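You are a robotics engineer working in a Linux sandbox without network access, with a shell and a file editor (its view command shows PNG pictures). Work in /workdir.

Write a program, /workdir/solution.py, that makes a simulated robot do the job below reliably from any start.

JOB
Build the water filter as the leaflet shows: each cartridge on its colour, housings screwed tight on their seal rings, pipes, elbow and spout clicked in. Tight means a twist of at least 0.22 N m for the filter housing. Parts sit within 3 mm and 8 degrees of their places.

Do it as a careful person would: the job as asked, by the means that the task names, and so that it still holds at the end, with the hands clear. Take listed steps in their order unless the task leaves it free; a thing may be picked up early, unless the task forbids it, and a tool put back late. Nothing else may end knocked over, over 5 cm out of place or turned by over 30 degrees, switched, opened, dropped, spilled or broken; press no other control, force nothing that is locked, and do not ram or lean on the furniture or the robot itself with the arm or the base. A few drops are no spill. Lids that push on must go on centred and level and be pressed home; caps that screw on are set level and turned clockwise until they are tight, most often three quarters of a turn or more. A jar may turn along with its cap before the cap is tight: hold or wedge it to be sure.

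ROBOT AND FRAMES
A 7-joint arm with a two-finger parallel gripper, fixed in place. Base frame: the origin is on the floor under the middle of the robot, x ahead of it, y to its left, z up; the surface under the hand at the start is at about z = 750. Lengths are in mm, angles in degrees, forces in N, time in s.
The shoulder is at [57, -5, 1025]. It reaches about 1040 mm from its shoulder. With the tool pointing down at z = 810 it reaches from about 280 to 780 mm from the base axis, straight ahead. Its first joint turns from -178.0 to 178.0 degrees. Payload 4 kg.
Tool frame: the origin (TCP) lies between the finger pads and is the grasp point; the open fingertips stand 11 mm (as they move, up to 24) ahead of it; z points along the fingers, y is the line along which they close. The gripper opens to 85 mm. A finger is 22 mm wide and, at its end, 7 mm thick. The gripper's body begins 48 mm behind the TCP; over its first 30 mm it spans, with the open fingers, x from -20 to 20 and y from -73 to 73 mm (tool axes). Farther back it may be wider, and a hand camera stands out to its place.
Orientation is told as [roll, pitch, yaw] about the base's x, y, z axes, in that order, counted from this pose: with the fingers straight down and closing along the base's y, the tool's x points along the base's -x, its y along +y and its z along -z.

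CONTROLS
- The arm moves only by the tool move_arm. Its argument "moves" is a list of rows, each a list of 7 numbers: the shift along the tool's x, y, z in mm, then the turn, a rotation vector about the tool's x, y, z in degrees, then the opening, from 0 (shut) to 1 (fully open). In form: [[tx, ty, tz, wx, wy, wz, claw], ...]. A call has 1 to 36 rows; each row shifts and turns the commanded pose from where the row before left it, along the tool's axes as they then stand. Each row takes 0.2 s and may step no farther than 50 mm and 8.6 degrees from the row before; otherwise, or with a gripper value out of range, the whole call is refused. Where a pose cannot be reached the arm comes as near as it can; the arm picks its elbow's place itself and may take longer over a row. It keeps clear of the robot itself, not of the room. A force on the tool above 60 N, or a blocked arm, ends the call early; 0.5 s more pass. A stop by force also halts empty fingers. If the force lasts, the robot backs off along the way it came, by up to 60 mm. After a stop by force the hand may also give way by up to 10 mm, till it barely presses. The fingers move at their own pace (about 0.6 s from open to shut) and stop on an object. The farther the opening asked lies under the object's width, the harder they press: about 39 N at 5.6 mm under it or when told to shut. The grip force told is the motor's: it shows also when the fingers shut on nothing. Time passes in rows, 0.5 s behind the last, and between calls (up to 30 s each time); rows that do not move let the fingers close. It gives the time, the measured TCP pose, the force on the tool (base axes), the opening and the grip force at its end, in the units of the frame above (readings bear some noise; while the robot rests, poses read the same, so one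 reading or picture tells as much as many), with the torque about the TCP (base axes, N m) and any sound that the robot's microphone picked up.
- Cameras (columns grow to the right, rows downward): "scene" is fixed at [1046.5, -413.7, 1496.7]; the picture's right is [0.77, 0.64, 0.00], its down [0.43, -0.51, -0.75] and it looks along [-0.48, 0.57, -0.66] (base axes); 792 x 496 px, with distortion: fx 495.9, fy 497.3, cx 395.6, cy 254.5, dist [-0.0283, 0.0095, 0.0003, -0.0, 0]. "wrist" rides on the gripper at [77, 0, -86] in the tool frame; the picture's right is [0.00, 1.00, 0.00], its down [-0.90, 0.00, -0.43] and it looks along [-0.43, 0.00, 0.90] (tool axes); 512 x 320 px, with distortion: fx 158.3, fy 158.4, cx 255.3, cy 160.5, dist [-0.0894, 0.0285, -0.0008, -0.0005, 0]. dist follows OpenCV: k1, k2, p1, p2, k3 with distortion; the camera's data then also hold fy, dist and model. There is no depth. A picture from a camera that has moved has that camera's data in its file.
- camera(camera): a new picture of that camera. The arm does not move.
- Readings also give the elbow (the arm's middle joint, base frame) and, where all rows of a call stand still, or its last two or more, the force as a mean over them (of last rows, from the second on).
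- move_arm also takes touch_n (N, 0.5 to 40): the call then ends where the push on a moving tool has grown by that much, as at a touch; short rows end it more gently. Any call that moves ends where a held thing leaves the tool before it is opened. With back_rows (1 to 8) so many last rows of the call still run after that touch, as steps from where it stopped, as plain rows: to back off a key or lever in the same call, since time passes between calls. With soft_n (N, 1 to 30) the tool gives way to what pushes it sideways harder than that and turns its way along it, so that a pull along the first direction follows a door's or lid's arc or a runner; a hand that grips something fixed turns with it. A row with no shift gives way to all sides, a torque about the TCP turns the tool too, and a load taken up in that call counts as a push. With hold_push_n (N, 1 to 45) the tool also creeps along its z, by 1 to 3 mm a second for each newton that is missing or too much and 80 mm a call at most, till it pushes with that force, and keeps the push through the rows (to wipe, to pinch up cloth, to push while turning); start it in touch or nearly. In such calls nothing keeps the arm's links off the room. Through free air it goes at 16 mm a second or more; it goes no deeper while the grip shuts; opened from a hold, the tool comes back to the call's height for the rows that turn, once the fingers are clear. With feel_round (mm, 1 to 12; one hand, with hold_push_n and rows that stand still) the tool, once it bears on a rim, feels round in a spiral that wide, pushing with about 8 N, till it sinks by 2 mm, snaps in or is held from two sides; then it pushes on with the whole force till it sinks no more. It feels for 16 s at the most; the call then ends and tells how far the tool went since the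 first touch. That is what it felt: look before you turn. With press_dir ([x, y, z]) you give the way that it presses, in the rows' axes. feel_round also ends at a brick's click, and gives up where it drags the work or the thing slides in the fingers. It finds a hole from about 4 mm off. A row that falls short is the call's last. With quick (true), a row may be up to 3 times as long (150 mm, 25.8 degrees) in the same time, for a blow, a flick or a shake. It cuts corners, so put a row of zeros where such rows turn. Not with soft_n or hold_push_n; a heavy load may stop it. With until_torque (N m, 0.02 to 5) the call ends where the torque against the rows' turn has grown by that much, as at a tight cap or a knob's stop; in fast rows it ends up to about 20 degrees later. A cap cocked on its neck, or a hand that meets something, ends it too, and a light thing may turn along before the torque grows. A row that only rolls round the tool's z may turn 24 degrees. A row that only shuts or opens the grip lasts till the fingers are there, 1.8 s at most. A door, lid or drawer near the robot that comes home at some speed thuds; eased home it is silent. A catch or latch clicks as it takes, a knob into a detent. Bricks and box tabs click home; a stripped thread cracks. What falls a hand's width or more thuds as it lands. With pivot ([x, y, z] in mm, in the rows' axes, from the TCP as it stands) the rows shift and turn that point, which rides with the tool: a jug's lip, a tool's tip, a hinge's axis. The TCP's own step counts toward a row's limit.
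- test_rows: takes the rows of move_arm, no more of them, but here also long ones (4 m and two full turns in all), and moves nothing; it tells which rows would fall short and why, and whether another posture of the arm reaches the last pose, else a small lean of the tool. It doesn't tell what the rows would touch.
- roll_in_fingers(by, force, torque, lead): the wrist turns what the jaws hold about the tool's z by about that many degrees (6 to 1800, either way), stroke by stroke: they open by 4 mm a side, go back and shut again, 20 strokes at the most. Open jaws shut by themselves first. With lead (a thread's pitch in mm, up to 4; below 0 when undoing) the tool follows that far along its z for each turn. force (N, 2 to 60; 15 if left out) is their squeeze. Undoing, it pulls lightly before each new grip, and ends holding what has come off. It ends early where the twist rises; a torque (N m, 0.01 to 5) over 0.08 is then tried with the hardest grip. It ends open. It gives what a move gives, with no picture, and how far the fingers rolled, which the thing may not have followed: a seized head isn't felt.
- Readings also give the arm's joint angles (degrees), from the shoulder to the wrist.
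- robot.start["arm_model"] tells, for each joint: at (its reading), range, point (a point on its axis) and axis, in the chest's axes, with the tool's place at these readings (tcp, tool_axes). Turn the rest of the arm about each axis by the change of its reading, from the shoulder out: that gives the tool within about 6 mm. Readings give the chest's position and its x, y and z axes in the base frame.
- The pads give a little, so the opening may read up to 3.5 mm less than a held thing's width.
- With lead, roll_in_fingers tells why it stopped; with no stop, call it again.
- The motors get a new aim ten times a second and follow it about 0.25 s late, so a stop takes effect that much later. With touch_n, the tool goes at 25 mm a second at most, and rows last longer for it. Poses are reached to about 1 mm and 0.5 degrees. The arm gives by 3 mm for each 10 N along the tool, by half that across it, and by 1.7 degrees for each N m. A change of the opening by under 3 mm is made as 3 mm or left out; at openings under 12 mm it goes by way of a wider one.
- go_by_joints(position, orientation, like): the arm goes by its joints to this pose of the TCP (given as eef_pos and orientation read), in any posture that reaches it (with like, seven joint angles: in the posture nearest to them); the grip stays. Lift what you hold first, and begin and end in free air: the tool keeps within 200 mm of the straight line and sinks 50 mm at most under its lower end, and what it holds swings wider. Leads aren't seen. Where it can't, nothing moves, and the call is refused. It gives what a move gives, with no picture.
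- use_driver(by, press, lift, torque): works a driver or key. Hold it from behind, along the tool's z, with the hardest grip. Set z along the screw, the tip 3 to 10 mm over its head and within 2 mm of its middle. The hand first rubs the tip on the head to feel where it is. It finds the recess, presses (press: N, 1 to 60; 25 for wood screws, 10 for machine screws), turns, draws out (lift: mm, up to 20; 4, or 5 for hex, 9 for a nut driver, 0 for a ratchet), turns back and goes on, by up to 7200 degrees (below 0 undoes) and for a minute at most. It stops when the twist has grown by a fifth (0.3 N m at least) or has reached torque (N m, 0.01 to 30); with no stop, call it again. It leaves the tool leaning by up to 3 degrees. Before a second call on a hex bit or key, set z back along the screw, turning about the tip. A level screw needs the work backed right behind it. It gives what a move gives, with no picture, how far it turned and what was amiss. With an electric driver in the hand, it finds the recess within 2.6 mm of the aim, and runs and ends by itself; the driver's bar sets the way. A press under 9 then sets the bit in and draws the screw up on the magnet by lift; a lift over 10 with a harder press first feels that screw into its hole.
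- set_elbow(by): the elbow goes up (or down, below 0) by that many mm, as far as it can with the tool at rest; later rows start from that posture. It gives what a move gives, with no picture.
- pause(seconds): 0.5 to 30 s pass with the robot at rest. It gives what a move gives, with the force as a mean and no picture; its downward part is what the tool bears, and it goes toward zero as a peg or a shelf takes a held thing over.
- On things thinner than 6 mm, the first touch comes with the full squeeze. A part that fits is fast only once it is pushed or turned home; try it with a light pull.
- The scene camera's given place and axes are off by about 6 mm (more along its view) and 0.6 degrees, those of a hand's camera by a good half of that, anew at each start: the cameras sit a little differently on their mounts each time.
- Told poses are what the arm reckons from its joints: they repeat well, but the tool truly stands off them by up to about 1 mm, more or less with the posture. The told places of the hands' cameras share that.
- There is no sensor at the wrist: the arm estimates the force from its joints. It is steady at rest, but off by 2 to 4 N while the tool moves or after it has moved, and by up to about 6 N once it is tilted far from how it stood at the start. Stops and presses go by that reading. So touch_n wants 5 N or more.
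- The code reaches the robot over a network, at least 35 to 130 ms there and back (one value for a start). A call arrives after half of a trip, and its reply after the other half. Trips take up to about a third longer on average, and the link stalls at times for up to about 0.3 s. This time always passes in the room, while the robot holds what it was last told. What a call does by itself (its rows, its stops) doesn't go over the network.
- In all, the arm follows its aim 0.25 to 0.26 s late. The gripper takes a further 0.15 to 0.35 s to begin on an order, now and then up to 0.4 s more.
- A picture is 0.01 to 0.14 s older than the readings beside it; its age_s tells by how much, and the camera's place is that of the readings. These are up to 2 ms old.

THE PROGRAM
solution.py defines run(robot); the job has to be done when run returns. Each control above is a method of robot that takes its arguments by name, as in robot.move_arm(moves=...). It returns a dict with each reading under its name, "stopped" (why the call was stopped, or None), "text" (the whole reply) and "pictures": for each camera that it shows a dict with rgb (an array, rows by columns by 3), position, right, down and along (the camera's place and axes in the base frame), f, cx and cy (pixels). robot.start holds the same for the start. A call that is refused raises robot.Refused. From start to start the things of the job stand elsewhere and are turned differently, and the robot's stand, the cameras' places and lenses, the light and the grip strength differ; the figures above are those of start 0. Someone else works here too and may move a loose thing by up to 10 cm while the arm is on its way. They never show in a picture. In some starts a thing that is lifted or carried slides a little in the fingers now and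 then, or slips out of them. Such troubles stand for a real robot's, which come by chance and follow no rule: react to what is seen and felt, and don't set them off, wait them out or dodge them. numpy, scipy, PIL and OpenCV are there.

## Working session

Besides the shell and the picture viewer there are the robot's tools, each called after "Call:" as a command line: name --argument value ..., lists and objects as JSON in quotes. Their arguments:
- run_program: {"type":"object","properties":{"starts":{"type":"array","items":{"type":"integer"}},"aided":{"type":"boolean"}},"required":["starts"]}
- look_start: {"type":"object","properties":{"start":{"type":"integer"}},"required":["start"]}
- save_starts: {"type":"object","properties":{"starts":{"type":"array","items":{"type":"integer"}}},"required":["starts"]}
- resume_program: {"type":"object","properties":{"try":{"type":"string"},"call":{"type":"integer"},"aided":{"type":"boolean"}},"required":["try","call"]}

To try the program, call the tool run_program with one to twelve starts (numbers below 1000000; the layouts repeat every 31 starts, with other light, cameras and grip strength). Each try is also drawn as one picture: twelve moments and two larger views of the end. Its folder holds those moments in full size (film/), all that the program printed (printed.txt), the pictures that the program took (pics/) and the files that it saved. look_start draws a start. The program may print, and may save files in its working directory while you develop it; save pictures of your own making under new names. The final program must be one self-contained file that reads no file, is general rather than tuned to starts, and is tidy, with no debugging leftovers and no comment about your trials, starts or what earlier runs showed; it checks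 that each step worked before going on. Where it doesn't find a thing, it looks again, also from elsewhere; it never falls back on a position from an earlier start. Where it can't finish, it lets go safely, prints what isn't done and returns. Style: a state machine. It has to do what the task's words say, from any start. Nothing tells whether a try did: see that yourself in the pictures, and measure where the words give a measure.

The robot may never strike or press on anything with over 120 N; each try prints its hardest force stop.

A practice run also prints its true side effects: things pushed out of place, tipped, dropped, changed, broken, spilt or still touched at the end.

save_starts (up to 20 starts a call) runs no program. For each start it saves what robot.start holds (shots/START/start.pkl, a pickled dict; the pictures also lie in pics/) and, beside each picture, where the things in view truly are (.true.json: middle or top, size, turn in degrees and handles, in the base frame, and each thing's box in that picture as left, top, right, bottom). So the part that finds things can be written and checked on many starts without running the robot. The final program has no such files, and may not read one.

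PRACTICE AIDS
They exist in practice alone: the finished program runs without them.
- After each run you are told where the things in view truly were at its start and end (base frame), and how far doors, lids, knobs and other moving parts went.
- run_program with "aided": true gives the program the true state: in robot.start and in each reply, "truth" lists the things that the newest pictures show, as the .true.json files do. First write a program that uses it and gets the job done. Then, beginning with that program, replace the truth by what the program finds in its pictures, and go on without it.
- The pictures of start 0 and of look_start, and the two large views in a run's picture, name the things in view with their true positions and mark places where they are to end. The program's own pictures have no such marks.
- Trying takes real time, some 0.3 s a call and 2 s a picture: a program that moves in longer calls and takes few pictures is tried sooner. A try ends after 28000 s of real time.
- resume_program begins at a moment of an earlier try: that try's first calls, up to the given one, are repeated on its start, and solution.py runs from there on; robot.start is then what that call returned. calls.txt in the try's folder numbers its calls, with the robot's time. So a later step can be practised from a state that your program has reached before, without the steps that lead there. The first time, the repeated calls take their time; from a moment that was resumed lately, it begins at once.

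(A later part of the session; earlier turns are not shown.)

```bash
cd /workdir && sed -n 330,640p src/k_machine.py
```

```text
            scene.move_base(fit.pose)
        self.check_room()
        sight = bearing(place.pose[:3, 3] - (self.arm.tool @ self.eye.mount)[:3, 3])
        self.mover.require(self.arm.move(shift(apply(turn(Z, sight), (*offset, height))) @ self.goal_tool(), 7, rest=1, touch_n=9))

    def check_room(self):
        if self.mover.room().hand_gap(self.goal_tool(), self.arm.width) < -2.5:
            raise Trouble('the part sits too badly in the fingers')

    def carry(self):
        place = self.transfer.place
        self.examine_load(0.55)
        self.grip = self.mover.load.pose
        self.check_room()
        self.mover.travel(raised(self.goal_tool(), place.rise))
        return State.SEAT if place.seat else State.SET_DOWN

    def set_down(self):
        """Lower the part until it touches, and let it go."""
        arm, mover = self.arm, self.mover
        self.examine_load(0.65)
        goal = self.goal_tool()
        mover.require(arm.move(raised(goal, 8), touch_n=8))
        free = arm.settle()
        arm.sink(goal, free, 3.5, -8)
        arm.unload(free)
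        mover.require(True)
        thing = mover.carried
        mover.let_go()
        thing.pose = thing.kind.lying(thing.pose, self.scene.floor(thing.middle))
        return State.LOCATE

    # ------------------------------------------------------------------ seating a part

    def seat(self):
        """Bring the part into its seat and let it go; where it does not go in, try again a little to the side."""
        arm, mover, seating = self.arm, self.mover, self.step.seating
        rim = seating.rim - seating.release
        if seating is SCREWED_ON:
            self.align(seating.rise - 4)
            mover.require(arm.move(raised(self.goal_tool(), rim + 15), 10, touch_n=9))
        self.align(rim + 9)
        for offset in RETRY_OFFSETS:
            self.align(rim + 3.5, offset)
            free = arm.settle()
            seated = self.lower_in(self.goal_tool(), free)
            arm.unload(free)
            if seated or not mover.holds() or not mover.lift(self.goal_tool()[2, 3] + rim + 9 - arm.aim[2, 3]):
                mover.let_go()
                return State.CHECK
        raise Trouble(f'the {self.step.kind.name} does not go into its seat')

    def lower_in(self, goal, free):
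        """Lower the part until it rests in its seat or clicks in; where it binds, rock it under a light push.

        The smooth spout is not rocked, as it would creep in the fingers.
        """
        arm, seating = self.arm, self.step.seating
        push, radii = (SPOUT_PUSH, ()) if self.step.kind is SPOUTS else (LIGHT_PUSH / (1 if seating is PLUGGED else 2), (1.2, 1.8))
        entered = seating.entered - seating.release
        for radius in radii:
            if not arm.sink(goal, free, push, entered) and self.mover.holds():
                arm.rock((arm.tool @ self.mover.load.pose)[:3, 3], radius)
        if not arm.sink(goal, free, push, entered):
            return False
        if arm.sink(goal, free, 4.5, 1.5 if seating is PLUGGED else -5) and 'snap' not in arm.sounds and arm.force[2] - free[2] < 4:
            return False  # nothing resists: the part has gone past its seat
        if seating is PLUGGED and 'snap' not in arm.sounds:
            arm.sink(goal, free, HELD_PUSH, -3)
        return True

    def seen_at_seat(self, step, part, views):
        """The best fit of a part in its seat, at any height that it can have there; on a single stem it can lean till it clicks."""
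        kind, seating = step.kind, step.seating
        yaws = self.offset(step, part.pose)[5] + np.array([0, -15, 15]) if kind.swivels else [0.0]
        slack = (1.0, 1.0, 2, 8, 8, 1) if kind is RINGS else (0.3, 0.3, 2, 1.2, 1.2, 10 if kind.swivels else 1)
        guesses = [(self.seat_pose(step, height) @ turn(Z, yaw), slack, 0.0)
                   for height in np.arange(seating.home, seating.rim + 2, 4.5) for yaw in yaws]
        if kind.swivels:
            guesses += [(self.seat_pose(step, seating.entered - 1) @ turn(heading(side), 7) @ turn(Z, yaws[0]), LEANING, 0.06)
                        for side in range(0, 360, 45)]
        fits = [(self.scene.refit(Thing(kind, T), views, slack, NEAR, part, T), handicap) for T, slack, handicap in guesses]
        return max(fits, key=lambda pair: pair[0].support - pair[1])[0]

    def look_at_seat(self, step, first=()):
        seat, height = self.seat_pose(step, DECK)[:3, 3], 290 if step.kind is SPOUTS else 225
        views = list(first) + [self.mover.look_at(seat, height, aside=aside) for aside in (90, -90)[len(first):]]
        fit = self.scene.refit_base(views)
        if fit.support > LIKELY:
            self.scene.move_base(fit.pose)
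        return views

    def check(self):
        """See that the part is in its seat, and what it still needs."""
        step, part, arm = self.step, self.part, self.arm
        here = [self.eye.look()] if np.linalg.norm(arm.tool[:3, 3] - part.middle) < 160 else []
        self.views = self.look_at_seat(step, here)
        fit = self.seen_at_seat(step, part, self.views)
        part.pose, miss = fit.pose, self.offset(step, fit.pose)
        if fit.support < DOUBTFUL or not self.entered(step, fit.pose):
            raise Trouble(f'the {step.kind.name} is not in its seat')
        if step.seating is SCREWED_ON:
            return State.SCREW
        if step.seating is SLIPPED_ON and (miss[2] > 4.5 or np.hypot(*miss[3:5]) > 10):
            return State.WIPE if self.pressed or np.hypot(*miss[3:5]) > 15 else State.FLATTEN
        if step.seating is PLUGGED and 'snap' not in arm.sounds and not self.pressed:
            return State.PRESS
        if step.kind.swivels and abs(miss[5]) > 3:
            return State.SWIVEL
        return self.step_done()

    def step_done(self):
        self.part.pose, self.part.mounted = self.seat_pose(self.step, self.step.seating.home), True
        self.done.append((self.steps.pop(0), self.part))
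        self.troubles = self.transfers = 0
        self.planner.failed, self.scene.snags = [], []
        self.arm.sounds = ''
        return State.NEXT_STEP

    def upright_at_home(self):
        yaw = self.offset(self.step, self.part.pose)[5] if self.step.kind.swivels else 0.0
        return self.seat_pose(self.step, self.step.seating.home) @ turn(Z, yaw)

    def hover(self, push, tool):
        """Bring the fingers to where they begin to press; returns the force that is read there."""
        self.arm.set_opening(push.opening)
        self.mover.travel(backed(tool, STAND_OFF))
        self.mover.require(self.arm.move(tool, 12, touch_n=9))
        self.arm.set_opening(push.width)
        return self.arm.settle()

    def withdraw(self, push, free, height):
        self.arm.unload(free)
        self.arm.set_opening(push.opening)
        self.mover.require(self.arm.rise(height) and self.arm.move(backed(self.arm.tool, STAND_OFF), 15))

    def press(self):
        """Meet a plug where it leans, and push it upright and home with the fingertips."""
        arm = self.arm
        self.count_attempt(3)
        push, goal = self.planner.push(self.part, self.upright_at_home(), self.part.kind.pushes)
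        lean = self.part.pose[:3, 2] * [1, 1, 0] * apply(push.pose, (0, 0, fingertip(push.width)))[2]
        free = self.hover(push, shift(lean) @ raised(goal, 12))
        arm.move(raised(goal, 12), 3, touch_n=9)
        arm.move(goal, 4, touch_n=7)
        arm.sink(goal, free, FIRM_PUSH, -6)
        self.pressed = arm.force[2] - free[2] > FIRM_PUSH and arm.tool[2, 3] - goal[2, 3] < 2.2
        self.withdraw(push, free, 5)
        return State.CHECK

    def ring_push(self, pushes):
        """The direction in which the ring stands highest, the best of the pushes on that side, and the tool's pose at its end."""
        self.count_attempt(1.5)
        home, side = self.upright_at_home(), bearing(-self.part.pose[:3, 2])
        twins = [turn(Z, side + more - bearing(home[:3, 0])) for more in (0, 12, -12)]
        return heading(side), *self.planner.push(self.part, home, pushes, twins)

    def flatten(self):
        """Push a ring that clings to its neck down on the deck, with a finger on either side of the neck."""
        _, push, goal = self.ring_push(STRADDLES)
        free = self.hover(push, raised(goal, 22))
        self.arm.move(goal, 3, rest=1, touch_n=10)
        self.pressed = True
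        self.withdraw(push, free, 20)
        return State.CHECK

    def wipe(self):
        """Wipe a ring off the rim of its neck, outward and down; gently, unless the fingertips can lean as it does."""
        arm, (outward, push, goal) = self.arm, self.ring_push(WIPES)
        way = ((4, 9), (4, 3), (0.4, 1.5)) if goal[:3, 2] @ outward > 0.25 else ((2.8, 9), (2.8, 4.4), (0.4, 3.4))
        above, on_rim, outside = (shift(height * Z - inward * outward) @ goal for inward, height in way)
        free = self.hover(push, above)
        arm.move(on_rim, 3, rest=1, touch_n=9)
        arm.move(outside, 1, rest=1)
        arm.sink(goal, free, LIGHT_PUSH, -3)
        self.pressed = False
        self.withdraw(push, free, 15)
        return State.CHECK

    def swivel(self):
        """Turn the part in its socket to point the way that the leaflet shows."""
        arm, mover, part = self.arm, self.mover, self.part
        self.count_attempt(2)
        part.pose = self.upright_at_home()
        _, grasp, tools = self.planner.swivel(part, -self.offset(self.step, part.pose)[5])
        arm.set_opening(grasp.opening)
        mover.travel(backed(tools[0], STAND_OFF))
        mover.close_on(part, grasp, tools[0])
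        arm.follow(tools[1:], rest=1, touch_n=15)
        mover.let_go()
        return State.CHECK

    def stroke(self):
        """Tool poses on the cap of the tight housing, in steps of a clockwise stroke; the tool leans if it has to."""
        room, centre = self.planner.room(self.part), self.seat_pose(self.step, SCREWED_ON.home + CAP_GRIP)[:3, 3]

        def free(T):
            return room.hand_gap(T, CAP_WIDTH + 12) > 0 and self.arm.kinematics.solve(T, raised(T, 20)) is not None

        for lean in (0, 8, 15, 22, 30):
            grip = shift(0, 0, 11 * np.sin(np.radians(lean))) @ backed(pointing((0, 0, 0), 0, lean), fingertip(CAP_WIDTH))
            left, right = (list(takewhile(free, [shift(centre) @ turn(Z, bearing(centre) + side * angle) @ grip
                                                 for angle in np.arange(0, 128, STROKE_STEP)])) for side in (1, -1))
            if len(left) + len(right) > 16:
                return left[::-1] + right[1:]
        raise Trouble('the housing cannot be reached')

    def tighten(self):
        """Wind the arm up against the cap in small steps with the hardest grip; tells whether the cap takes the twist."""
        arm = self.arm
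        free = arm.torque[2]
        arm.set_opening(0)
        for _ in range(12):
            if arm.torque[2] - free < TIGHT:
                arm.move(about(self.part.pose[:3, 3], turn(Z, -0.4)) @ arm.aim, rest=2)
        held = arm.torque[2]
        arm.set_opening(CAP_WIDTH + 12)
        return held - arm.torque[2] > TIGHT_ENOUGH

    def screw(self):
        """Turn the housing clockwise, stroke by stroke and following its thread down, until it takes the twist."""
        arm, mover, step = self.arm, self.mover, self.step
        self.count_attempt(3)
        arc, height, tight = self.stroke(), max(self.offset(step, self.part.pose)[2], 0.0), False
        quick = angle_between(arc[0][:3, 2], -Z) < 1
        pace = 3 if quick else 1
        arc, descent = arc[::pace], PITCH * STROKE_STEP * pace / 360
        arm.set_opening(CAP_WIDTH + 12)
        mover.travel(raised(arc[0], height + 20))
        arm.settle()
        mover.require(arm.move(raised(arc[0], height), 7, touch_n=9))
        for _ in range(3 + 200 // (pace * len(arc))):
            arm.set_opening(CAP_WIDTH - 2.8)  # a grip that slips before the thread can suffer
            if arm.width < CAP_WIDTH - 1.8 or arm.width > CAP_WIDTH + 3.5:
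                arm.set_opening(CAP_WIDTH + 12)
                raise Trouble('the fingers did not close on the cap')
            heights = np.maximum(height - descent * np.arange(len(arc)), 0)
            stopped = not arm.follow([raised(T, h) for T, h in zip(arc, heights)][1:], until_torque=TIGHT, quick=quick)
            arm.set_opening(CAP_WIDTH + 12)
            reached = int(np.argmin([np.linalg.norm(untwist(inverse(T) @ arm.tool)[3:]) for T in arc]))
            height = heights[reached]
            tight = (stopped or height == 0) and self.tighten()
            if tight:
                break
            mover.require(arm.follow([raised(T, height) for T in arc[reached::-1]], rest=1, quick=quick))
        mover.require(arm.rise(35, step=12))
        fit = self.seen_at_seat(step, self.part, self.look_at_seat(step))
        self.part.pose = fit.pose
        if fit.support < DOUBTFUL:
            raise Trouble('the housing is not on its neck')
        if self.offset(step, fit.pose)[2] > 2.8:
            return State.SCREW
        return self.step_done() if tight else State.LOCATE  # one that spins at the bottom has missed its thread

    # ------------------------------------------------------------------ ending

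    def inspect(self):
        """See that the parts that show are still as they should be, and take the hand clear."""
        self.arm.set_opening(FULL_WIDTH)
        for at in (INLET, OUTLET):
            step, part = next((step, part) for step, part in self.done if step.at == at)
            fit = self.seen_at_seat(step, part, self.look_at_seat(step))
            miss = self.offset(step, fit.pose)
            if fit.support < DOUBTFUL or abs(miss[5]) > 5 or miss[2] > 3:
                self.inspections += 1
                self.done.remove((step, part))
                self.steps.append(step)
                self.part, part.pose, part.mounted, self.pressed = part, fit.pose, False, False
                return State.CHECK if self.inspections < 4 else State.GIVE_UP
        self.mover.travel(self.mover.viewpoint(self.scene.base[:3, 3], 380))
        print('The water filter is built.')
        return State.END

    def way_back(self):
        """Where to put the held part down again: as it lay before or, if it has slid too far, with the hand as it stood."""
        load, origin = self.mover.load, self.origin
        tool = origin.pose @ inverse(load.pose)
        if self.arm.kinematics.solve(tool, raised(tool, 20)) is not None and self.mover.room().hand_gap(tool, load.width) > -1:
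            return Place(origin.pose)
        before, now = (apply(T, load.shape.skin)[:, 2].min() for T in (origin.pose, origin.tool @ load.pose))
        return Place(raised(origin.tool @ load.pose, max(before - now, 0.0)))

    def recover(self):
        """Put down what the hand holds, get clear of the parts and look at everything anew."""
        arm, mover = self.arm, self.mover
        if not mover.load or arm.width < SHUT:
            mover.carried = mover.load = None
            arm.move(backed(arm.tool, 25), 10)
        elif mover.holds() and self.origin and mover.lift(max(25.0, self.goal_tool()[2, 3] + self.transfer.place.rise - arm.aim[2, 3])):
            self.transfer, self.origin = self.transfer._replace(place=self.way_back()), None
            mover.travel(raised(self.goal_tool(), self.transfer.place.rise))
            self.set_down()
        else:
            free = arm.force if np.linalg.norm(arm.force) < 6 else np.zeros(3)
            arm.rise(-200, step=8, touch_n=8)
            arm.unload(free)
            mover.let_go()
        return State.FIND_KIT if self.steps is None else State.SURVEY

    def give_up(self):
        names = ['everything'] if self.steps is None else [step.kind.name for step in self.steps] or ['the last inspection']
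        print('Not done: ' + ', '.join(names))
        self.recover()
        self.mover.travel(self.mover.room().overhead(self.arm.tool, self.arm.width))
        return State.END


def run(robot):
    Builder(robot).run()
```

```bash
cd /workdir && cat dev/hooks.py dev/f.sh dev/vf.py | head -220; cat runs/032_start24815/printed.txt | head -40
```

```text
# ======== development hooks (not part of the final program)
import pickle,time,builtins,os,traceback,functools
np.set_printoptions(precision=1,suppress=True,linewidth=220)
LOG=open('log.txt','w'); os.makedirs('v',exist_ok=True); G={'n':0,'t':0,'B':None,'tr':[],'t0':time.time()}
START=int(os.getcwd().split('start')[-1].split('_')[0])
def log(*a): builtins.print('%d|%.0f'%(G.get('calls',0),G['t']),*a,file=LOG,flush=True)
def print(*a):
    log('PRINT',*a); G['tr'].append(('%d:'%len(G['B'].done))+' '.join(map(str,a))[:90])
def f1(v): return '['+' '.join('%.1f'%x for x in v)+']'
def dump_scene(name):
    b=G['B']; sc=b.scene
    pickle.dump(dict(base=sc.base,tray=sc.tray,leaflet=sc.leaflet,ground=sc.ground,things=[(KINDS.index(t.kind),t.pose,t.mounted) for t in sc.things],part=sc.things.index(b.part) if b.part in sc.things else None,done=[sc.things.index(t) for _,t in b.done],
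        order=[KINDS.index(s.kind) for s in b.steps or []],white=np.median(b.eye.whites,axis=0),correction=b.eye.correction,told_mount=b.eye.told_mount,kin=b.arm.kinematics.__dict__),open(f'v/{name}.pkl','wb'))
class Spy:
    def __init__(s,r): s._r=r
    def __getattr__(s,n):
        f=getattr(s._r,n)
        if n in('start','Refused'): return f
        def g(**k):
            r=f(**k); G['calls']=G.get('calls',0)+1
            if n!='camera':
                G['t']=r['t']; o={a:b for a,b in k.items() if a not in('moves','position','orientation','like','press_dir','seconds')}
                log('   .',n[:4],len(k.get('moves',[])),o or '','p',f1(r['eef_pos']),'F',f1(r.get('mean force',r['wrist_force'])),'Mz %.2f w %.1f'%(r['wrist_torque'][2],r['grip_width']),r['stopped'] or '',r.get('heard',''),
                    [l for l in r['text'].split('\n') if 'fe' in l or 'short' in l] if 'feel_round' in k or 'short' in r['text'] else '')
            return r
        return g
def wrap_(cls,name,after):
    f=getattr(cls,name)
    @functools.wraps(f)
    def g(s,*a,**k):
        r=f(s,*a,**k); after(s,r,*a,**k); return r
    setattr(cls,name,g)
def saved(s,v):
    G['n']+=1; v.n=G['n']; d={k:getattr(v,k) for k in('told','pose','tool','width','rgb','focus','centre','lens','white')}; b=G['B']
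    d['state']=G.get('state'); d['base']=b.scene.base; d['things']=[(KINDS.index(t.kind),t.pose) for t in b.scene.things]; d['part']=b.scene.things.index(b.part) if b.part in b.scene.things else None
    if b.mover.load: d['load']=(KINDS.index(b.mover.carried.kind),b.grip)
    pickle.dump(d,open('v/%d.pkl'%v.n,'wb')); log('  view',v.n)
wrap_(Eye,'look',saved)
wrap_(Eye,'calibrate',lambda s,r,*a:log(' cal',untwist(s.correction)))
wrap_(Scene,'measure',lambda s,r,t,*a,**k:(t is G['B'].part or r.support<.55 or k) and log(' measure',t.kind.name,'%.2f/%d'%(r.support,r.sought),'moved',f1(apply(r.pose,t.kind.shape.middle)-t.middle),'at',f1(apply(r.pose,t.kind.shape.middle)),'up',np.round(r.pose[2,:3],2).tolist()))
wrap_(Scene,'refit_base',lambda s,r,*a,**k:log(' base %.2f/%d'%(r.support,r.sought),np.round(untwist(inverse(s.base)@r.pose),2).tolist()))
wrap_(Scene,'search',lambda s,r,k,*a,**kw:log(' search',k.name,a[3:],['%.2f'%f.proof+f1(apply(f.pose,k.shape.middle)) for f in sorted(r,key=lambda f:-f.proof)[:4]]))
wrap_(Builder,'seen_at_seat',lambda s,r,*a:log(' atseat %.2f/%d'%(r.support,r.sought),f1(s.offset(a[0],r.pose))))
_refit=Scene.refit
def refit(s,t,views,slack=(3,3,2,6,6,6),*a,**k):
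    r=_refit(s,t,views,slack,*a,**k)
    if slack[0]==0.7: log(' near %.2f/%d'%(r.support,r.sought),f1(apply(r.pose,t.kind.shape.middle)-t.middle))
    return r
Scene.refit=refit
_fp=fit_pose
def fit_pose(shape,guess,views,slack,*a,**k):
    r=_fp(shape,guess,views,slack,*a,**k)
    if any(slack is h for h in HELD.values()) or slack is SLID or slack is FALLEN: G.setdefault('fits',[]).append((r.support,r.sought))
    return r
_ex=Builder.examine_load
def ex(s,*a):
    g=s.grip; n0=G['n']; G['fits']=[]; v=_ex(s,*a); P=shift(0,0,fingertip(s.arm.width)-6); F=G['fits']
    log(' inhand %.2f/%d'%F[0],'loose %.2f'%max(F[1:15])[0] if F[1:] else '','again %.2f %.2f'%(F[-2][0],F[-1][0]) if G['n']>n0+1 else '','SLID' if g is not s.grip else '',f1(untwist(inverse(P)@s.mover.load.pose@inverse(g)@P))); return v
Builder.examine_load=ex
def planned(s,tr,*a):
    dump_scene('plan%d'%G['n'])
    if tr.thing is None: return log(' plan NONE')
    A=tr.thing.pose@tr.twin@tr.grasp.pose; B=tr.place.pose@tr.grasp.pose
    log(' plan',tr.thing.kind.name,'seat yaw %d'%wrap(bearing(tr.place.pose[:3,0])-bearing(s.scene.base[:3,0])) if tr.place.seat else 'park','cost %.1f w%d gc%.1f lean %d>%d'%(tr.cost,tr.grasp.width,tr.grasp.cost,angle_between(A[:3,2],-Z),angle_between(B[:3,2],-Z)),'r %d>%d'%(np.hypot(*A[:2,3]),np.hypot(*B[:2,3])))
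wrap_(Planner,'plan',planned)
for st in State:
    if hasattr(Builder,st.name.lower()):
        def mk(n,f):
            def g(s):
                G['state']=n; log(n.upper(),len(s.done),s.step.kind.name if s.steps else '','real %d'%(time.time()-G['t0']))
                if n=='next_step':
                    dump_scene('step%d'%len(s.done))
                    if 'hook' in G and G['hook'](s): return State.END
                return f(s)
            return g
        setattr(Builder,st.name.lower(),mk(st.name.lower(),getattr(Builder,st.name.lower())))
def run(robot):
    b=G['B']=Builder(Spy(robot))
    try: b.run()
    except Exception: log(traceback.format_exc()); builtins.print(traceback.format_exc()[-600:])
    builtins.print('done %d t=%d real=%d'%(len(b.done),G['t'],time.time()-G['t0']),' | '.join(G['tr']))
f () 
{ 
    awk -F'|' -v a=$2 -v b=$3 '$1>=a && $1<=b' runs/$1/log.txt | grep -v "view\|paus" | sed -e 's/stopped in row/STOP/' -e "s/{'touch_n': \([0-9]*\)}/t\1/" -e 's/   *\. / /' -e 's/; the commanded pose.*//' -e 's/the force on the tool changed by as much as was asked/touch/' -e 's/^\([0-9]*\)|[0-9]*/\1/' | cut -c1-${4:-130}
}
g(){ grep -v "   \. " /workdir/runs/$1/log.txt | awk -v a="$2" '$0~a{p=1} p' | awk '/view/{v=$3; next} {print "v" v, $0}' | grep -v "measure.*0.00/0\|search\| near\| base 0" | sed 's/ real [0-9]*//' | cut -c1-${4:-130} | head -${3:-60}; }
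# focused tests, chosen by START//3100: 1 spout only, 2 cartridge drops, 3 housing drops, 4 plug drops, 5 rings only, 6 ring drops
MODE=START//3100; RNG=np.random.default_rng(START)
_fk=Builder.find_kit
def fk(s):
    r=_fk(s)
    keep={1:[12],2:[6,7,8],3:[9,10],4:[0,1,2,12],5:[3,4,5],6:[3,4,5],7:[12]}.get(MODE)
    if keep:
        if MODE in(1,7):
            ph=[apply(s.seat_pose(st,st.seating.home),st.kind.shape.skin) for st in s.steps[:3]+s.steps[9:12]]; fx=Scene.fixtures
            s.scene.fixtures=lambda:fx(s.scene)+ph
        s.steps=[s.steps[k] for k in keep]; G['n_steps']=len(keep)
    return r
Builder.find_kit=fk
if MODE: G['hook']=lambda s:not s.steps or G['t']>(4500 if MODE==8 else 1500)
_tr=Mover.travel
def tr(s,target):
    b=G['B']; key=len(b.done)
    if MODE in(2,3,4,6,8) and s.load and G['state']=='carry' and key not in G.setdefault('dropped',set()) and (MODE!=8 or RNG.random()<0.2):
        G['dropped'].add(key); share=RNG.choice([0,0.3,0.6,1.0]); room=s.room(); log('DROP',share)
        if share==1: _tr(s,target)
        else:
            s.arm.move(room.overhead(s.arm.tool,s.arm.width,s.load),25)
            if share: _tr(s,room.overhead(shift(share*(target-s.arm.tool)[:3,3]*[1,1,0])@s.arm.tool,s.arm.width,s.load))
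        s.arm.set_opening(s.arm.width+12); s.arm.move(raised(s.arm.tool,25)); s.arm.set_opening(0); s.require(True)
    return _tr(s,target)
Mover.travel=tr
if MODE==7:
    _pw=Planner.plan
    def pw(s,*a):
        if G.setdefault('shoves',0)<2: G['shoves']+=1; return NO_TRANSFER
        return _pw(s,*a)
    Planner.plan=pw
done 2 t=1562 real=1711 2:CARRY: the elbow slipped out of the fingers | 2:SEAT: the elbow does not go into its seat | 2:CARRY: the part sits too badly in the fingers | 2:SEAT: the elbow does not go into its seat | 2:CARRY: the elbow slipped out of the fingers | 2:CARRY: the elbow slipped out of the fingers | 2:PLAN: the elbow has been tried too often | 2:Not done: elbow, seal ring, seal ring, seal ring, sediment cartridge, carbon cartridge, mi
```

```bash
cd /workdir && . dev/f.sh; g 032_start24815 "" 400 170 | grep -v atseat | sed -n 1,400p | grep -n -i "elbow\|TROUBLE\|SLID\|DROP" | head -90
```

```text
29:v32 143|230 NEXT_STEP 2 elbow
30:v32 143|230 LOCATE 2 elbow
31:v34 150|240  measure elbow 0.87/138 moved [-0.7 -0.3 0.6] at [84.9 421.7 759.4] up [-0.02, -0.99, -0.1]
32:v34 150|240 PLAN 2 elbow
33:v34 150|240  plan elbow seat yaw -89 cost 8.3 w36 gc1.4 lean 36>59 r 425>581
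34:v34 150|240 PICK 2 elbow
35:v35 155|255  measure elbow 0.94/220 moved [-0.5 -0.0 -0.6] at [84.4 421.7 758.8] up [0.07, -1.0, -0.01]
36:v35 160|263 CARRY 2 elbow
38:v36 164|270 PRINT CARRY: the elbow slipped out of the fingers
39:v36 164|270 RECOVER 2 elbow
40:v36 165|271 SURVEY 2 elbow
41:v46 196|302  measure elbow 0.09/95 moved [-0.7 2.6 -0.9] at [83.9 423.5 778.9] up [0.43, -0.66, -0.62]
42:v66 256|381 NEXT_STEP 2 elbow
43:v66 256|381 LOCATE 2 elbow
44:v68 263|393  measure elbow 0.92/102 moved [-0.1 -0.6 -1.3] at [308.2 482.4 773.5] up [0.02, 0.05, -1.0]
45:v68 263|393 PLAN 2 elbow
46:v68 263|393  plan elbow park cost 13.8 w36 gc1.9 lean 1>1 r 571>703
47:v68 263|393 PICK 2 elbow
48:v69 268|407  measure elbow 0.84/193 moved [-0.3 -0.3 -0.1] at [307.9 482.2 773.4] up [0.0, 0.03, -1.0]
49:v69 273|414 CARRY 2 elbow
51:v70 278|426 SET_DOWN 2 elbow
53:v71 291|440 LOCATE 2 elbow
54:v73 299|450  measure elbow 0.48/131 moved [-7.5 8.5 3.0] at [163.6 692.2 760.6] up [0.16, 0.99, -0.01]
55:v73 299|450 PLAN 2 elbow
56:v73 299|450  plan elbow park cost 15.1 w15 gc1.9 lean 17>17 r 692>607
57:v73 299|450 PICK 2 elbow
58:v74 305|463  measure elbow 0.60/176 moved [-0.3 -1.8 0.5] at [165.9 685.0 771.3] up [0.25, 0.36, -0.9]
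59:v74 305|463 PLAN 2 elbow
60:v74 305|463  plan elbow park cost 13.6 w15 gc1.9 lean 0>0 r 694>610
61:v74 305|463 PICK 2 elbow
62:v75 311|476  measure elbow 0.50/225 moved [-3.1 -1.7 2.9] at [162.7 683.3 774.2] up [0.56, 0.4, -0.73]
63:v75 316|484 CARRY 2 elbow
65:v76 321|495 SET_DOWN 2 elbow
67:v77 335|511 LOCATE 2 elbow
68:v79 343|519  measure elbow 0.49/135 moved [-7.7 2.8 0.0] at [92.7 615.7 757.6] up [-0.0, 1.0, 0.0]
69:v79 343|519 PLAN 2 elbow
70:v79 343|519  plan elbow seat yaw 60 cost 7.6 w36 gc1.4 lean 44>44 r 622>571
71:v79 343|519 PICK 2 elbow
72:v80 348|534  measure elbow 0.47/242 moved [0.0 -0.1 2.7] at [92.7 615.6 760.3] up [0.07, 0.99, -0.14]
73:v80 353|541 CARRY 2 elbow
75:v81 358|554 SEAT 2 elbow
88:v93 471|682 PRINT SEAT: the elbow does not go into its seat
89:v93 471|682 RECOVER 2 elbow
90:v93 475|696 SET_DOWN 2 elbow
92:v94 485|708 SURVEY 2 elbow
93:v106 523|751 NEXT_STEP 2 elbow
94:v106 523|751 LOCATE 2 elbow
95:v108 530|770  measure elbow 0.96/100 moved [0.5 -0.7 1.3] at [102.6 615.2 768.7] up [-0.03, -0.01, -1.0]
96:v108 530|770 PLAN 2 elbow
97:v108 530|770  plan elbow park cost 11.2 w15 gc1.9 lean 13>13 r 610>606
98:v108 530|770 PICK 2 elbow
99:v109 536|783  measure elbow 0.94/177 moved [0.0 -0.3 0.3] at [102.7 614.9 769.0] up [-0.05, -0.0, -1.0]
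100:v109 541|790 CARRY 2 elbow
102:v110 546|801 SET_DOWN 2 elbow
104:v111 559|815 LOCATE 2 elbow
105:v113 567|823  measure elbow 0.56/134 moved [11.1 -0.4 1.1] at [111.3 612.7 758.7] up [0.03, -1.0, -0.05]
106:v113 567|823 PLAN 2 elbow
107:v113 567|823  plan elbow seat yaw 0 cost 5.7 w36 gc1.4 lean 63>29 r 620>554
108:v113 567|823 PICK 2 elbow
109:v114 572|838  measure elbow 0.51/242 moved [-1.1 0.6 1.1] at [110.2 613.3 759.8] up [0.04, -0.99, -0.14]
110:v114 572|838 PLAN 2 elbow
111:v114 572|838  plan elbow seat yaw -90 cost 8.4 w36 gc1.4 lean 53>45 r 620>581
112:v114 572|838 PICK 2 elbow
113:v115 578|851  measure elbow 0.52/354 moved [-0.4 -0.1 1.0] at [109.8 613.2 760.8] up [0.05, -0.97, -0.24]
114:v115 583|858 CARRY 2 elbow
115:v117 588|863  inhand 0.31/95 loose 0.81 again 0.31 0.84 SLID [-12.3 1.0 -7.6 -0.7 75.3 -5.0]
117:v117 588|863 RECOVER 2 elbow
118:v117 592|874 SET_DOWN 2 elbow
120:v118 604|887 SURVEY 2 elbow
121:v128 636|923  measure elbow 0.45/173 moved [9.6 2.0 0.0] at [110.0 614.3 757.6] up [0.0, -1.0, 0.0]
122:v130 642|932 NEXT_STEP 2 elbow
123:v130 642|932 LOCATE 2 elbow
124:v132 649|949  measure elbow 0.94/101 moved [0.0 -0.6 0.5] at [99.8 613.8 768.3] up [-0.0, -0.0, -1.0]
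125:v132 649|949 PLAN 2 elbow
126:v132 649|949  plan elbow park cost 11.4 w15 gc1.9 lean 0>0 r 611>609
127:v132 649|949 PICK 2 elbow
128:v133 655|962  measure elbow 0.87/161 moved [0.2 -0.3 0.3] at [100.1 613.5 768.6] up [-0.02, -0.0, -1.0]
129:v133 660|969 CARRY 2 elbow
131:v134 665|979 SET_DOWN 2 elbow
133:v135 676|992 LOCATE 2 elbow
134:v137 684|999  measure elbow 0.54/139 moved [11.0 0.2 0.0] at [111.0 613.2 757.6] up [-0.0, -1.0, 0.0]
135:v137 684|999 PLAN 2 elbow
136:v137 684|999  plan elbow seat yaw 0 cost 5.0 w36 gc1.4 lean 59>29 r 620>554
137:v137 684|999 PICK 2 elbow
138:v138 689|1015  measure elbow 0.55/219 moved [-1.9 1.0 -3.9] at [109.1 614.2 753.7] up [0.03, -0.95, 0.31]
139:v138 694|1022 CARRY 2 elbow
141:v139 699|1037 SEAT 2 elbow
144:v143 717|1056  inhand 0.50/75 loose 0.88 again 0.44 0.98 SLID [-4.3 0.0 4.8 3.5 -64.9 1.7]
154:v152 815|1168 PRINT SEAT: the elbow does not go into its seat
155:v152 815|1168 RECOVER 2 elbow
```

```bash
cd /workdir && cat dev/lv.py && . dev/f.sh; g 032_start24802 "" 400 170 | grep -v atseat | sed -n 1,40p
```

```text
exec(open('/workdir/dev/lib.py').read())
def lv(run,n):
    d=pickle.load(open(f'/workdir/runs/{run}/v/{n}.pkl','rb')); v=mkview(d,d['white'] if int(run[:3])>14 else None); v.n=n; return v
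def lscene(run,name):
    d=pickle.load(open(f'/workdir/runs/{run}/v/{name}.pkl','rb')); sc=Scene(); sc.base,sc.tray,sc.leaflet,sc.ground=d['base'],d['tray'],d['leaflet'],d['ground']
    sc.things=[Thing(KINDS[k],T,m) for k,T,m in d['things']]; kin=Kinematics.__new__(Kinematics); kin.__dict__=d['kin']; return sc,kin,(sc.things[d['part']] if d['part'] is not None else None),d
if __name__=='__main__' and len(sys.argv)>2 and sys.argv[1].isdigit():
    # lv.py cols run:n[:half[:x,y,z]] ...   crop round the step's part with its believed pose
    ims=[]
    for a in sys.argv[2:]:
        r,n,*k=a.split(':'); v=lv(r,n); d=v.d
        if k and k[0]=='f': im=cv2.convertScaleAbs(v.rgb[:,:,::-1],alpha=1.3)
        else:
            if 'load' in d: sh,T=KINDS[d['load'][0]].shape,v.tool@d['load'][1]
            else: kk,T=d['things'][d['part'] or 0]; sh=KINDS[kk].shape
            c=apply(T,sh.middle) if len(k)<2 else np.array(k[1].split(','),float)
            im=overlay(v,[(sh,T)] if len(k)<2 else [],c,float(k[0]) if k else sh.reach*1.6,n=330,gain=1.2)
        cv2.putText(im,a[4:],(5,15),0,0.45,(0,0,255),1); ims.append(im)
    cv2.imwrite('/workdir/dev/z.png',mont(ims,int(sys.argv[1])))
v 0|0 FIND_KIT 0 
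v16 49|64  cal [ 1.5  1.4  9.7  0.2 -0.1  0.1]
v16 49|64 NEXT_STEP 0 pipe
v16 49|64 LOCATE 0 pipe
v18 56|101  measure pipe 0.93/144 moved [0.1 -0.7 -0.6] at [427.6 483.4 773.3] up [-0.0, 0.0, 1.0]
v18 56|101 PLAN 0 pipe
v18 56|101  plan pipe seat yaw 0 cost 0.0 w56 gc0.0 lean 0>0 r 645>529
v18 56|101 PICK 0 pipe
v19 61|109  measure pipe 0.94/256 moved [-0.1 -0.2 0.1] at [427.6 483.2 773.3] up [0.0, 0.0, 1.0]
v19 66|117 CARRY 0 pipe
v20 68|118  inhand 0.94/124    [-0.9 0.3 -0.9 0.5 -1.5 0.4]
v20 68|118 DROP 0.6
v20 73|125 PRINT CARRY: the pipe slipped out of the fingers
v20 73|125 RECOVER 0 pipe
v20 74|126 SURVEY 0 pipe
v30 105|156  measure pipe 0.05/211 moved [5.2 0.1 1.6] at [432.6 482.2 795.3] up [-0.01, 0.08, 1.0]
v32 111|166 NEXT_STEP 0 pipe
v32 111|166 LOCATE 0 pipe
v34 118|178  measure pipe 0.92/154 moved [0.1 -0.5 0.0] at [306.9 476.7 773.3] up [-0.0, -0.0, 1.0]
v34 118|178 PLAN 0 pipe
v34 118|178  plan pipe seat yaw -180 cost 0.1 w56 gc0.0 lean 0>0 r 566>529
v34 118|178 PICK 0 pipe
v35 123|188  measure pipe 0.94/266 moved [0.3 -0.2 0.1] at [307.2 476.5 773.4] up [-0.0, -0.0, 1.0]
v35 128|195 CARRY 0 pipe
v36 130|196  inhand 0.92/123    [-0.5 0.5 -0.9 0.3 -0.6 -0.3]
v36 133|206 SEAT 0 pipe
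v37 135|207  inhand 0.86/129    [-0.1 0.1 0.3 0.1 1.0 0.6]
v38 138|209  inhand 0.84/129    [-0.1 0.1 0.4 0.3 1.4 0.9]
v38 151|225 CHECK 0 pipe
v40 157|230 NEXT_STEP 1 pipe
v40 157|230 LOCATE 1 pipe
v42 164|238  measure pipe 0.94/204 moved [-0.0 -0.3 -1.5] at [588.7 367.2 763.0] up [0.0, 0.93, -0.38]
v42 164|238 PLAN 1 pipe
v42 164|238  plan pipe park cost 10.0 w15 gc1.4 lean 7>7 r 701>662
v42 164|238 PICK 1 pipe
v43 169|254  measure pipe 0.96/306 moved [0.1 0.4 0.4] at [588.8 367.7 763.4] up [0.0, 0.92, -0.4]
v43 174|261 CARRY 1 pipe
v44 176|262  inhand 0.87/66    [-0.6 0.1 -0.5 -0.2 0.0 -0.5]
v44 179|276 SET_DOWN 1 pipe
v45 181|278  inhand 0.88/66    [-0.2 -0.1 0.1 -0.6 -0.2 -0.4]
```

```bash
cd /workdir && . dev/f.sh; g 032_start24802 "" 400 170 | grep -v "atseat\|inhand" | sed -n 37,62p; python3 dev/lv.py 4 032_start24815:73 032_start24815:79 032_start24815:108 032_start24815:113 032_start24802:47 032_start24802:48 032_start24802:53 032_start24802:58
```

```text
v47 198|298 PLAN 1 pipe
v47 198|298  plan pipe seat yaw 0 cost 3.9 w56 gc0.6 lean 51>44 r 671>541
v47 198|298 PICK 1 pipe
v48 203|312  measure pipe 0.75/359 moved [0.3 -0.2 0.5] at [183.4 653.5 760.0] up [0.02, 0.99, -0.13]
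v48 208|320 CARRY 1 pipe
v49 210|321 DROP 0.0
v49 214|327 PRINT CARRY: the pipe slipped out of the fingers
v49 214|327 RECOVER 1 pipe
v49 215|328 SURVEY 1 pipe
v59 246|361  measure pipe 0.02/232 moved [-8.7 -7.4 2.3] at [176.4 646.5 780.5] up [0.19, 0.98, 0.1]
v79 306|426 NEXT_STEP 1 pipe
v79 306|426 LOCATE 1 pipe
v81 313|441  measure pipe 0.89/129 moved [0.2 0.2 -0.7] at [163.3 691.8 768.3] up [0.0, 0.01, -1.0]
v81 313|441 PLAN 1 pipe
v81 313|441  plan pipe park cost 9.3 w56 gc1.4 lean 0>0 r 710>677
v81 313|441 PICK 1 pipe
v82 318|454  measure pipe 0.84/244 moved [-0.1 -0.4 0.1] at [163.2 691.4 768.4] up [0.0, 0.01, -1.0]
v82 323|461 CARRY 1 pipe
v83 328|474 SET_DOWN 1 pipe
v84 340|487 LOCATE 1 pipe
v86 348|496  measure pipe 0.30/159 moved [-6.9 5.4 10.8] at [176.6 657.8 768.4] up [0.02, 0.64, -0.77]
v86 348|496 PLAN 1 pipe
v86 348|496  plan pipe park cost 9.1 w56 gc1.4 lean 1>1 r 678>677
v86 348|496 PICK 1 pipe
v87 353|512  measure pipe 0.92/253 moved [0.6 -0.2 -0.9] at [182.8 653.6 768.4] up [0.0, 0.01, -1.0]
v87 358|519 CARRY 1 pipe
```

View /workdir/dev/z.png

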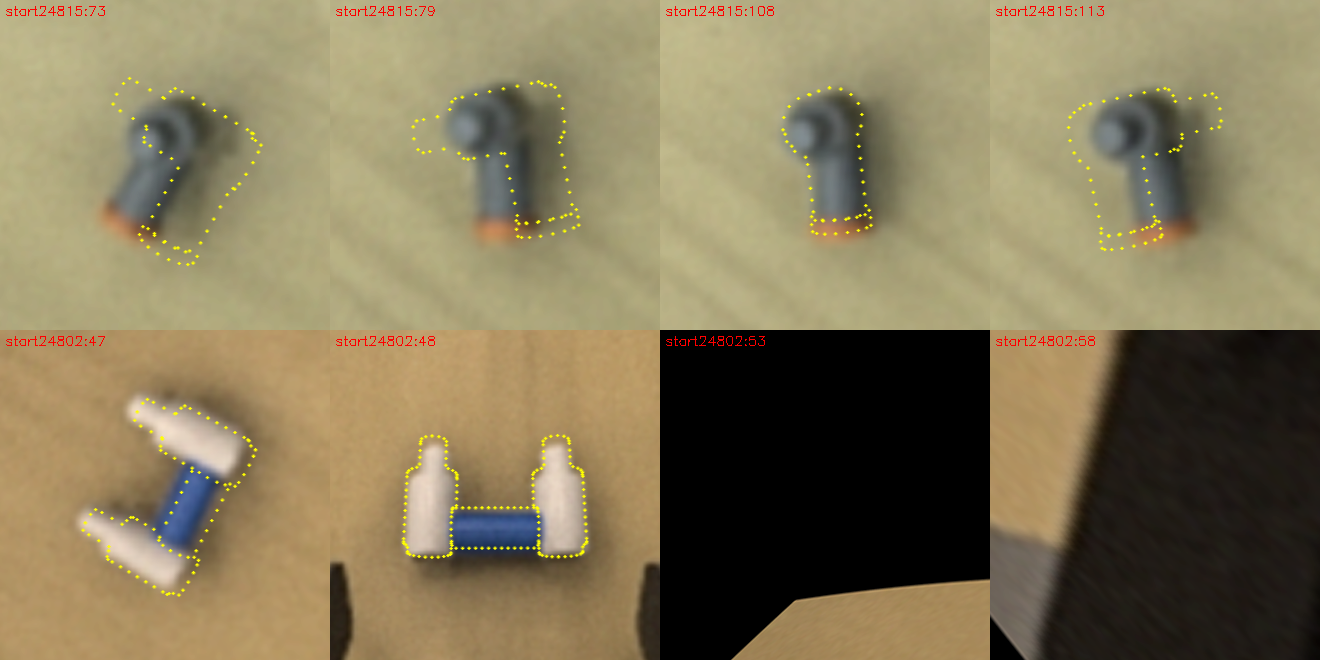

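```bash
cd /workdir && . dev/f.sh; g 032_start24801 "NEXT_STEP 2" 400 150 | grep -v "atseat" | sed -n 1,125p
```

```text
v 148|219 NEXT_STEP 2 elbow
v 148|219 LOCATE 2 elbow
v34 155|227  measure elbow 0.89/132 moved [0.7 1.0 0.0] at [350.0 401.7 762.6] up [0.0, 1.0, 0.0]
v34 155|227 PLAN 2 elbow
v34 155|227  plan elbow park cost 10.8 w36 gc1.9 lean 15>14 r 539>644
v34 155|227 PICK 2 elbow
v35 161|242  measure elbow 0.90/236 moved [-0.2 -0.8 0.0] at [349.8 400.9 762.6] up [-0.0, 1.0, 0.0]
v35 166|250 CARRY 2 elbow
v36 168|251  inhand 0.65/65 loose 0.73   [-1.1 0.3 -0.6 -0.6 1.1 -0.2]
v36 171|263 SET_DOWN 2 elbow
v37 173|264  inhand 0.75/65 loose 0.85   [-0.4 0.1 0.0 -0.1 0.8 -0.6]
v37 182|275 LOCATE 2 elbow
v39 190|285  measure elbow 0.94/144 moved [-0.6 -0.4 0.0] at [114.3 635.6 757.6] up [-0.0, 1.0, 0.0]
v39 190|285 PLAN 2 elbow
v39 190|285  plan elbow seat yaw 0 cost 4.9 w36 gc1.4 lean 59>30 r 642>819
v39 190|285 PICK 2 elbow
v40 196|301  measure elbow 0.95/236 moved [-0.9 -0.2 -0.1] at [113.4 635.4 757.5] up [0.05, 0.99, 0.09]
v40 201|309 CARRY 2 elbow
v41 203|310  inhand 0.88/90    [-0.7 0.9 0.5 -0.8 0.4 -0.4]
v41 206|322 SEAT 2 elbow
v42 208|323  inhand 0.83/91    [-0.4 0.1 0.1 -0.0 0.6 0.5]
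v43 211|325  inhand 0.86/91    [-0.5 0.1 0.2 0.1 -0.0 1.0]
v44 227|347  inhand 0.64/91 loose 0.83   [-0.5 0.1 0.2 0.1 -0.0 1.0]
v45 242|368  inhand 0.82/89    [-0.6 -0.1 -0.8 -0.6 1.9 -2.1]
v46 259|393  inhand 0.73/90 loose 0.80   [-0.6 -0.1 -0.8 -0.6 1.9 -2.1]
v47 274|414  inhand 0.76/89 loose 0.80   [-0.6 -0.1 -0.8 -0.6 1.9 -2.1]
v48 290|437  inhand 0.71/89 loose 0.79   [-0.6 -0.1 -0.8 -0.6 1.9 -2.1]
v48 314|471 CHECK 2 elbow
v50 320|480 PRINT CHECK: the elbow is not in its seat
v50 320|480 RECOVER 2 elbow
v50 321|482 SURVEY 2 elbow
v62 358|520 NEXT_STEP 2 elbow
v62 358|520 LOCATE 2 elbow
v64 365|536  measure elbow 0.89/127 moved [-0.3 -0.2 1.2] at [820.7 384.0 759.6] up [-0.07, 0.99, -0.09]
v64 365|536 PLAN 2 elbow
v64 365|536  plan elbow park cost 15.8 w15 gc1.9 lean 34>30 r 914>720
v64 365|536 PICK 2 elbow
v65 371|554  measure elbow 0.85/205 moved [-0.3 -0.1 -0.2] at [820.4 383.9 759.5] up [-0.06, 0.99, -0.08]
v65 376|562 CARRY 2 elbow
v66 378|563  inhand 0.61/38 loose 0.70   [-0.0 -0.0 0.3 0.0 -3.2 0.6]
v66 378|563 DROP 0.3
v66 383|572 PRINT CARRY: the elbow slipped out of the fingers
v66 383|572 RECOVER 2 elbow
v66 384|574 SURVEY 2 elbow
v76 415|607  measure elbow 0.00/159 moved [0.0 0.0 0.0] at [820.5 384.9 779.2] up [-0.01, 1.0, -0.08]
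v78 421|614 NEXT_STEP 2 elbow
v78 421|614 LOCATE 2 elbow
v80 428|630  measure elbow 0.92/122 moved [-0.1 -0.2 0.6] at [678.8 547.5 767.7] up [0.04, -0.64, -0.77]
v80 428|630 PLAN 2 elbow
v80 428|630  plan NONE
v80 428|630  shove ['[658.5 577.3 765.3]', '[673.0 552.2 765.3]']
v80 428|630 SHOVE 2 elbow
v80 436|653 LOCATE 2 elbow
v82 444|662  measure elbow 0.93/128 moved [6.8 -6.8 -0.6] at [685.6 540.7 767.1] up [0.02, -0.71, -0.7]
v82 444|662 PLAN 2 elbow
v82 444|662  plan elbow park cost 17.1 w15 gc2.7 lean 36>36 r 872>717
v82 444|662 PICK 2 elbow
v83 450|677  measure elbow 0.90/179 moved [-0.1 -0.3 -0.3] at [685.5 540.4 766.8] up [0.03, -0.73, -0.68]
v83 455|684 PRINT PICK: the fingers closed to 0 mm, not on the elbow
v83 455|684 RECOVER 2 elbow
v83 456|685 SURVEY 2 elbow
v93 488|719 NEXT_STEP 2 elbow
v93 488|719 LOCATE 2 elbow
v95 495|729  measure elbow 0.84/139 moved [0.3 0.0 -2.2] at [692.2 537.6 757.6] up [-0.0, -1.0, 0.0]
v95 495|729 PLAN 2 elbow
v95 495|729  plan elbow park cost 19.5 w36 gc1.4 lean 30>30 r 862>703
v95 495|729  shove ['[668.2 566.3 763.9]', '[682.7 541.2 763.9]']
v95 495|729 SHOVE 2 elbow
v95 503|751 LOCATE 2 elbow
v97 511|759  measure elbow 0.93/128 moved [11.2 -8.5 0.0] at [703.5 529.1 757.6] up [-0.0, -1.0, 0.0]
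v97 511|759 PLAN 2 elbow
v97 511|759  plan NONE
v97 511|759  shove ['[681.6 552.4 763.9]', '[696.1 527.3 763.9]']
v97 511|759 SHOVE 2 elbow
v97 519|781 LOCATE 2 elbow
v99 527|790  measure elbow 0.90/132 moved [8.0 -10.0 -0.0] at [711.5 519.1 757.6] up [0.0, -1.0, -0.0]
v99 527|790 PLAN 2 elbow
v99 527|790  plan elbow park cost 15.6 w36 gc1.9 lean 30>29 r 867>704
v99 527|790 PICK 2 elbow
v100 533|807  measure elbow 0.92/238 moved [-0.4 -0.2 0.0] at [711.1 518.9 757.6] up [-0.0, -1.0, 0.0]
v100 538|813 CARRY 2 elbow
v101 540|814  inhand 0.64/83 loose 0.71   [-0.5 0.4 0.4 -0.7 -0.4 0.2]
v101 543|827 SET_DOWN 2 elbow
v102 545|828  inhand 0.65/83 loose 0.90   [0.0 0.0 0.0 0.0 0.0 0.0]
v102 555|840 LOCATE 2 elbow
v104 563|848  measure elbow 0.87/133 moved [0.5 1.7 0.0] at [202.2 690.5 757.6] up [-0.0, -1.0, -0.0]
v104 563|848 PLAN 2 elbow
v104 563|848  plan elbow seat yaw 105 cost 7.9 w36 gc1.4 lean 45>45 r 706>826
v104 563|848 PICK 2 elbow
v105 569|864  measure elbow 0.82/218 moved [-0.1 0.2 -0.0] at [202.1 690.6 757.6] up [-0.0, -1.0, 0.0]
v105 574|872 CARRY 2 elbow
v106 576|873  inhand 0.47/51 loose 0.52   [-0.0 -0.0 0.0 0.0 0.0 0.0]
v106 578|880 PRINT CARRY: the elbow slipped out of the fingers
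v106 578|880 RECOVER 2 elbow
v106 579|882 SURVEY 2 elbow
v116 610|914  measure elbow 0.00/192 moved [0.0 0.0 0.0] at [202.3 690.9 777.2] up [-0.0, -1.0, 0.0]
v118 616|921 NEXT_STEP 2 elbow
v118 616|921 LOCATE 2 elbow
v120 623|940  measure elbow 0.92/122 moved [-0.5 0.2 -0.2] at [532.0 706.2 757.6] up [-0.0, -1.0, 0.0]
v120 623|940 PLAN 2 elbow
v120 623|940  plan sediment cartridge park cost 22.6 w38 gc0.0 lean 15>14 r 793>712
v120 623|940 PICK 2 elbow
v121 629|949  measure sediment cartridge 1.00/217 moved [0.3 0.1 -0.0] at [443.0 664.9 804.6] up [-0.0, 0.0, 1.0]
v121 634|957 CARRY 2 elbow
v122 636|958  inhand 0.85/72    [-0.4 0.7 -0.3 -0.2 0.0 -0.9]
v122 639|968 SET_DOWN 2 elbow
v123 641|970  inhand 0.93/72    [-0.2 0.2 0.5 0.1 -0.0 0.6]
v123 650|980 LOCATE 2 elbow
v125 658|988  measure elbow 0.94/121 moved [-0.0 0.0 -0.0] at [531.9 706.2 757.6] up [-0.0, -1.0, -0.0]
v125 658|988 PLAN 2 elbow
v125 658|988  plan elbow park cost 24.9 w37 gc1.9 lean 45>44 r 866>703
v125 658|988 PICK 2 elbow
v126 664|1000  measure elbow 0.87/214 moved [-0.3 -0.3 -0.0] at [531.6 705.8 757.6] up [-0.0, -1.0, -0.0]
v126 669|1008 CARRY 2 elbow
v127 671|1009  inhand 0.91/91    [-0.1 0.8 -0.2 -1.0 -0.5 -1.4]
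v127 674|1021 SET_DOWN 2 elbow
v128 676|1022  inhand 0.93/88    [-0.1 0.2 0.2 0.4 -1.0 -0.2]
v128 685|1033 LOCATE 2 elbow
v130 693|1042  measure elbow 0.85/132 moved [-0.8 -0.1 -0.0] at [354.2 613.6 762.6] up [0.0, -1.0, 0.0]
v130 693|1042 PLAN 2 elbow
v130 693|1042  plan elbow park cost 12.7 w36 gc1.4 lean 0>0 r 720>608
v130 693|1042 PICK 2 elbow
v131 699|1058  measure elbow 0.83/230 moved [-0.3 -0.0 0.0] at [353.9 613.6 762.6] up [-0.0, -1.0, 0.0]
v131 704|1065 CARRY 2 elbow
v132 706|1066  inhand 0.84/60    [-1.0 0.3 -0.7 -0.8 0.3 -0.7]
```

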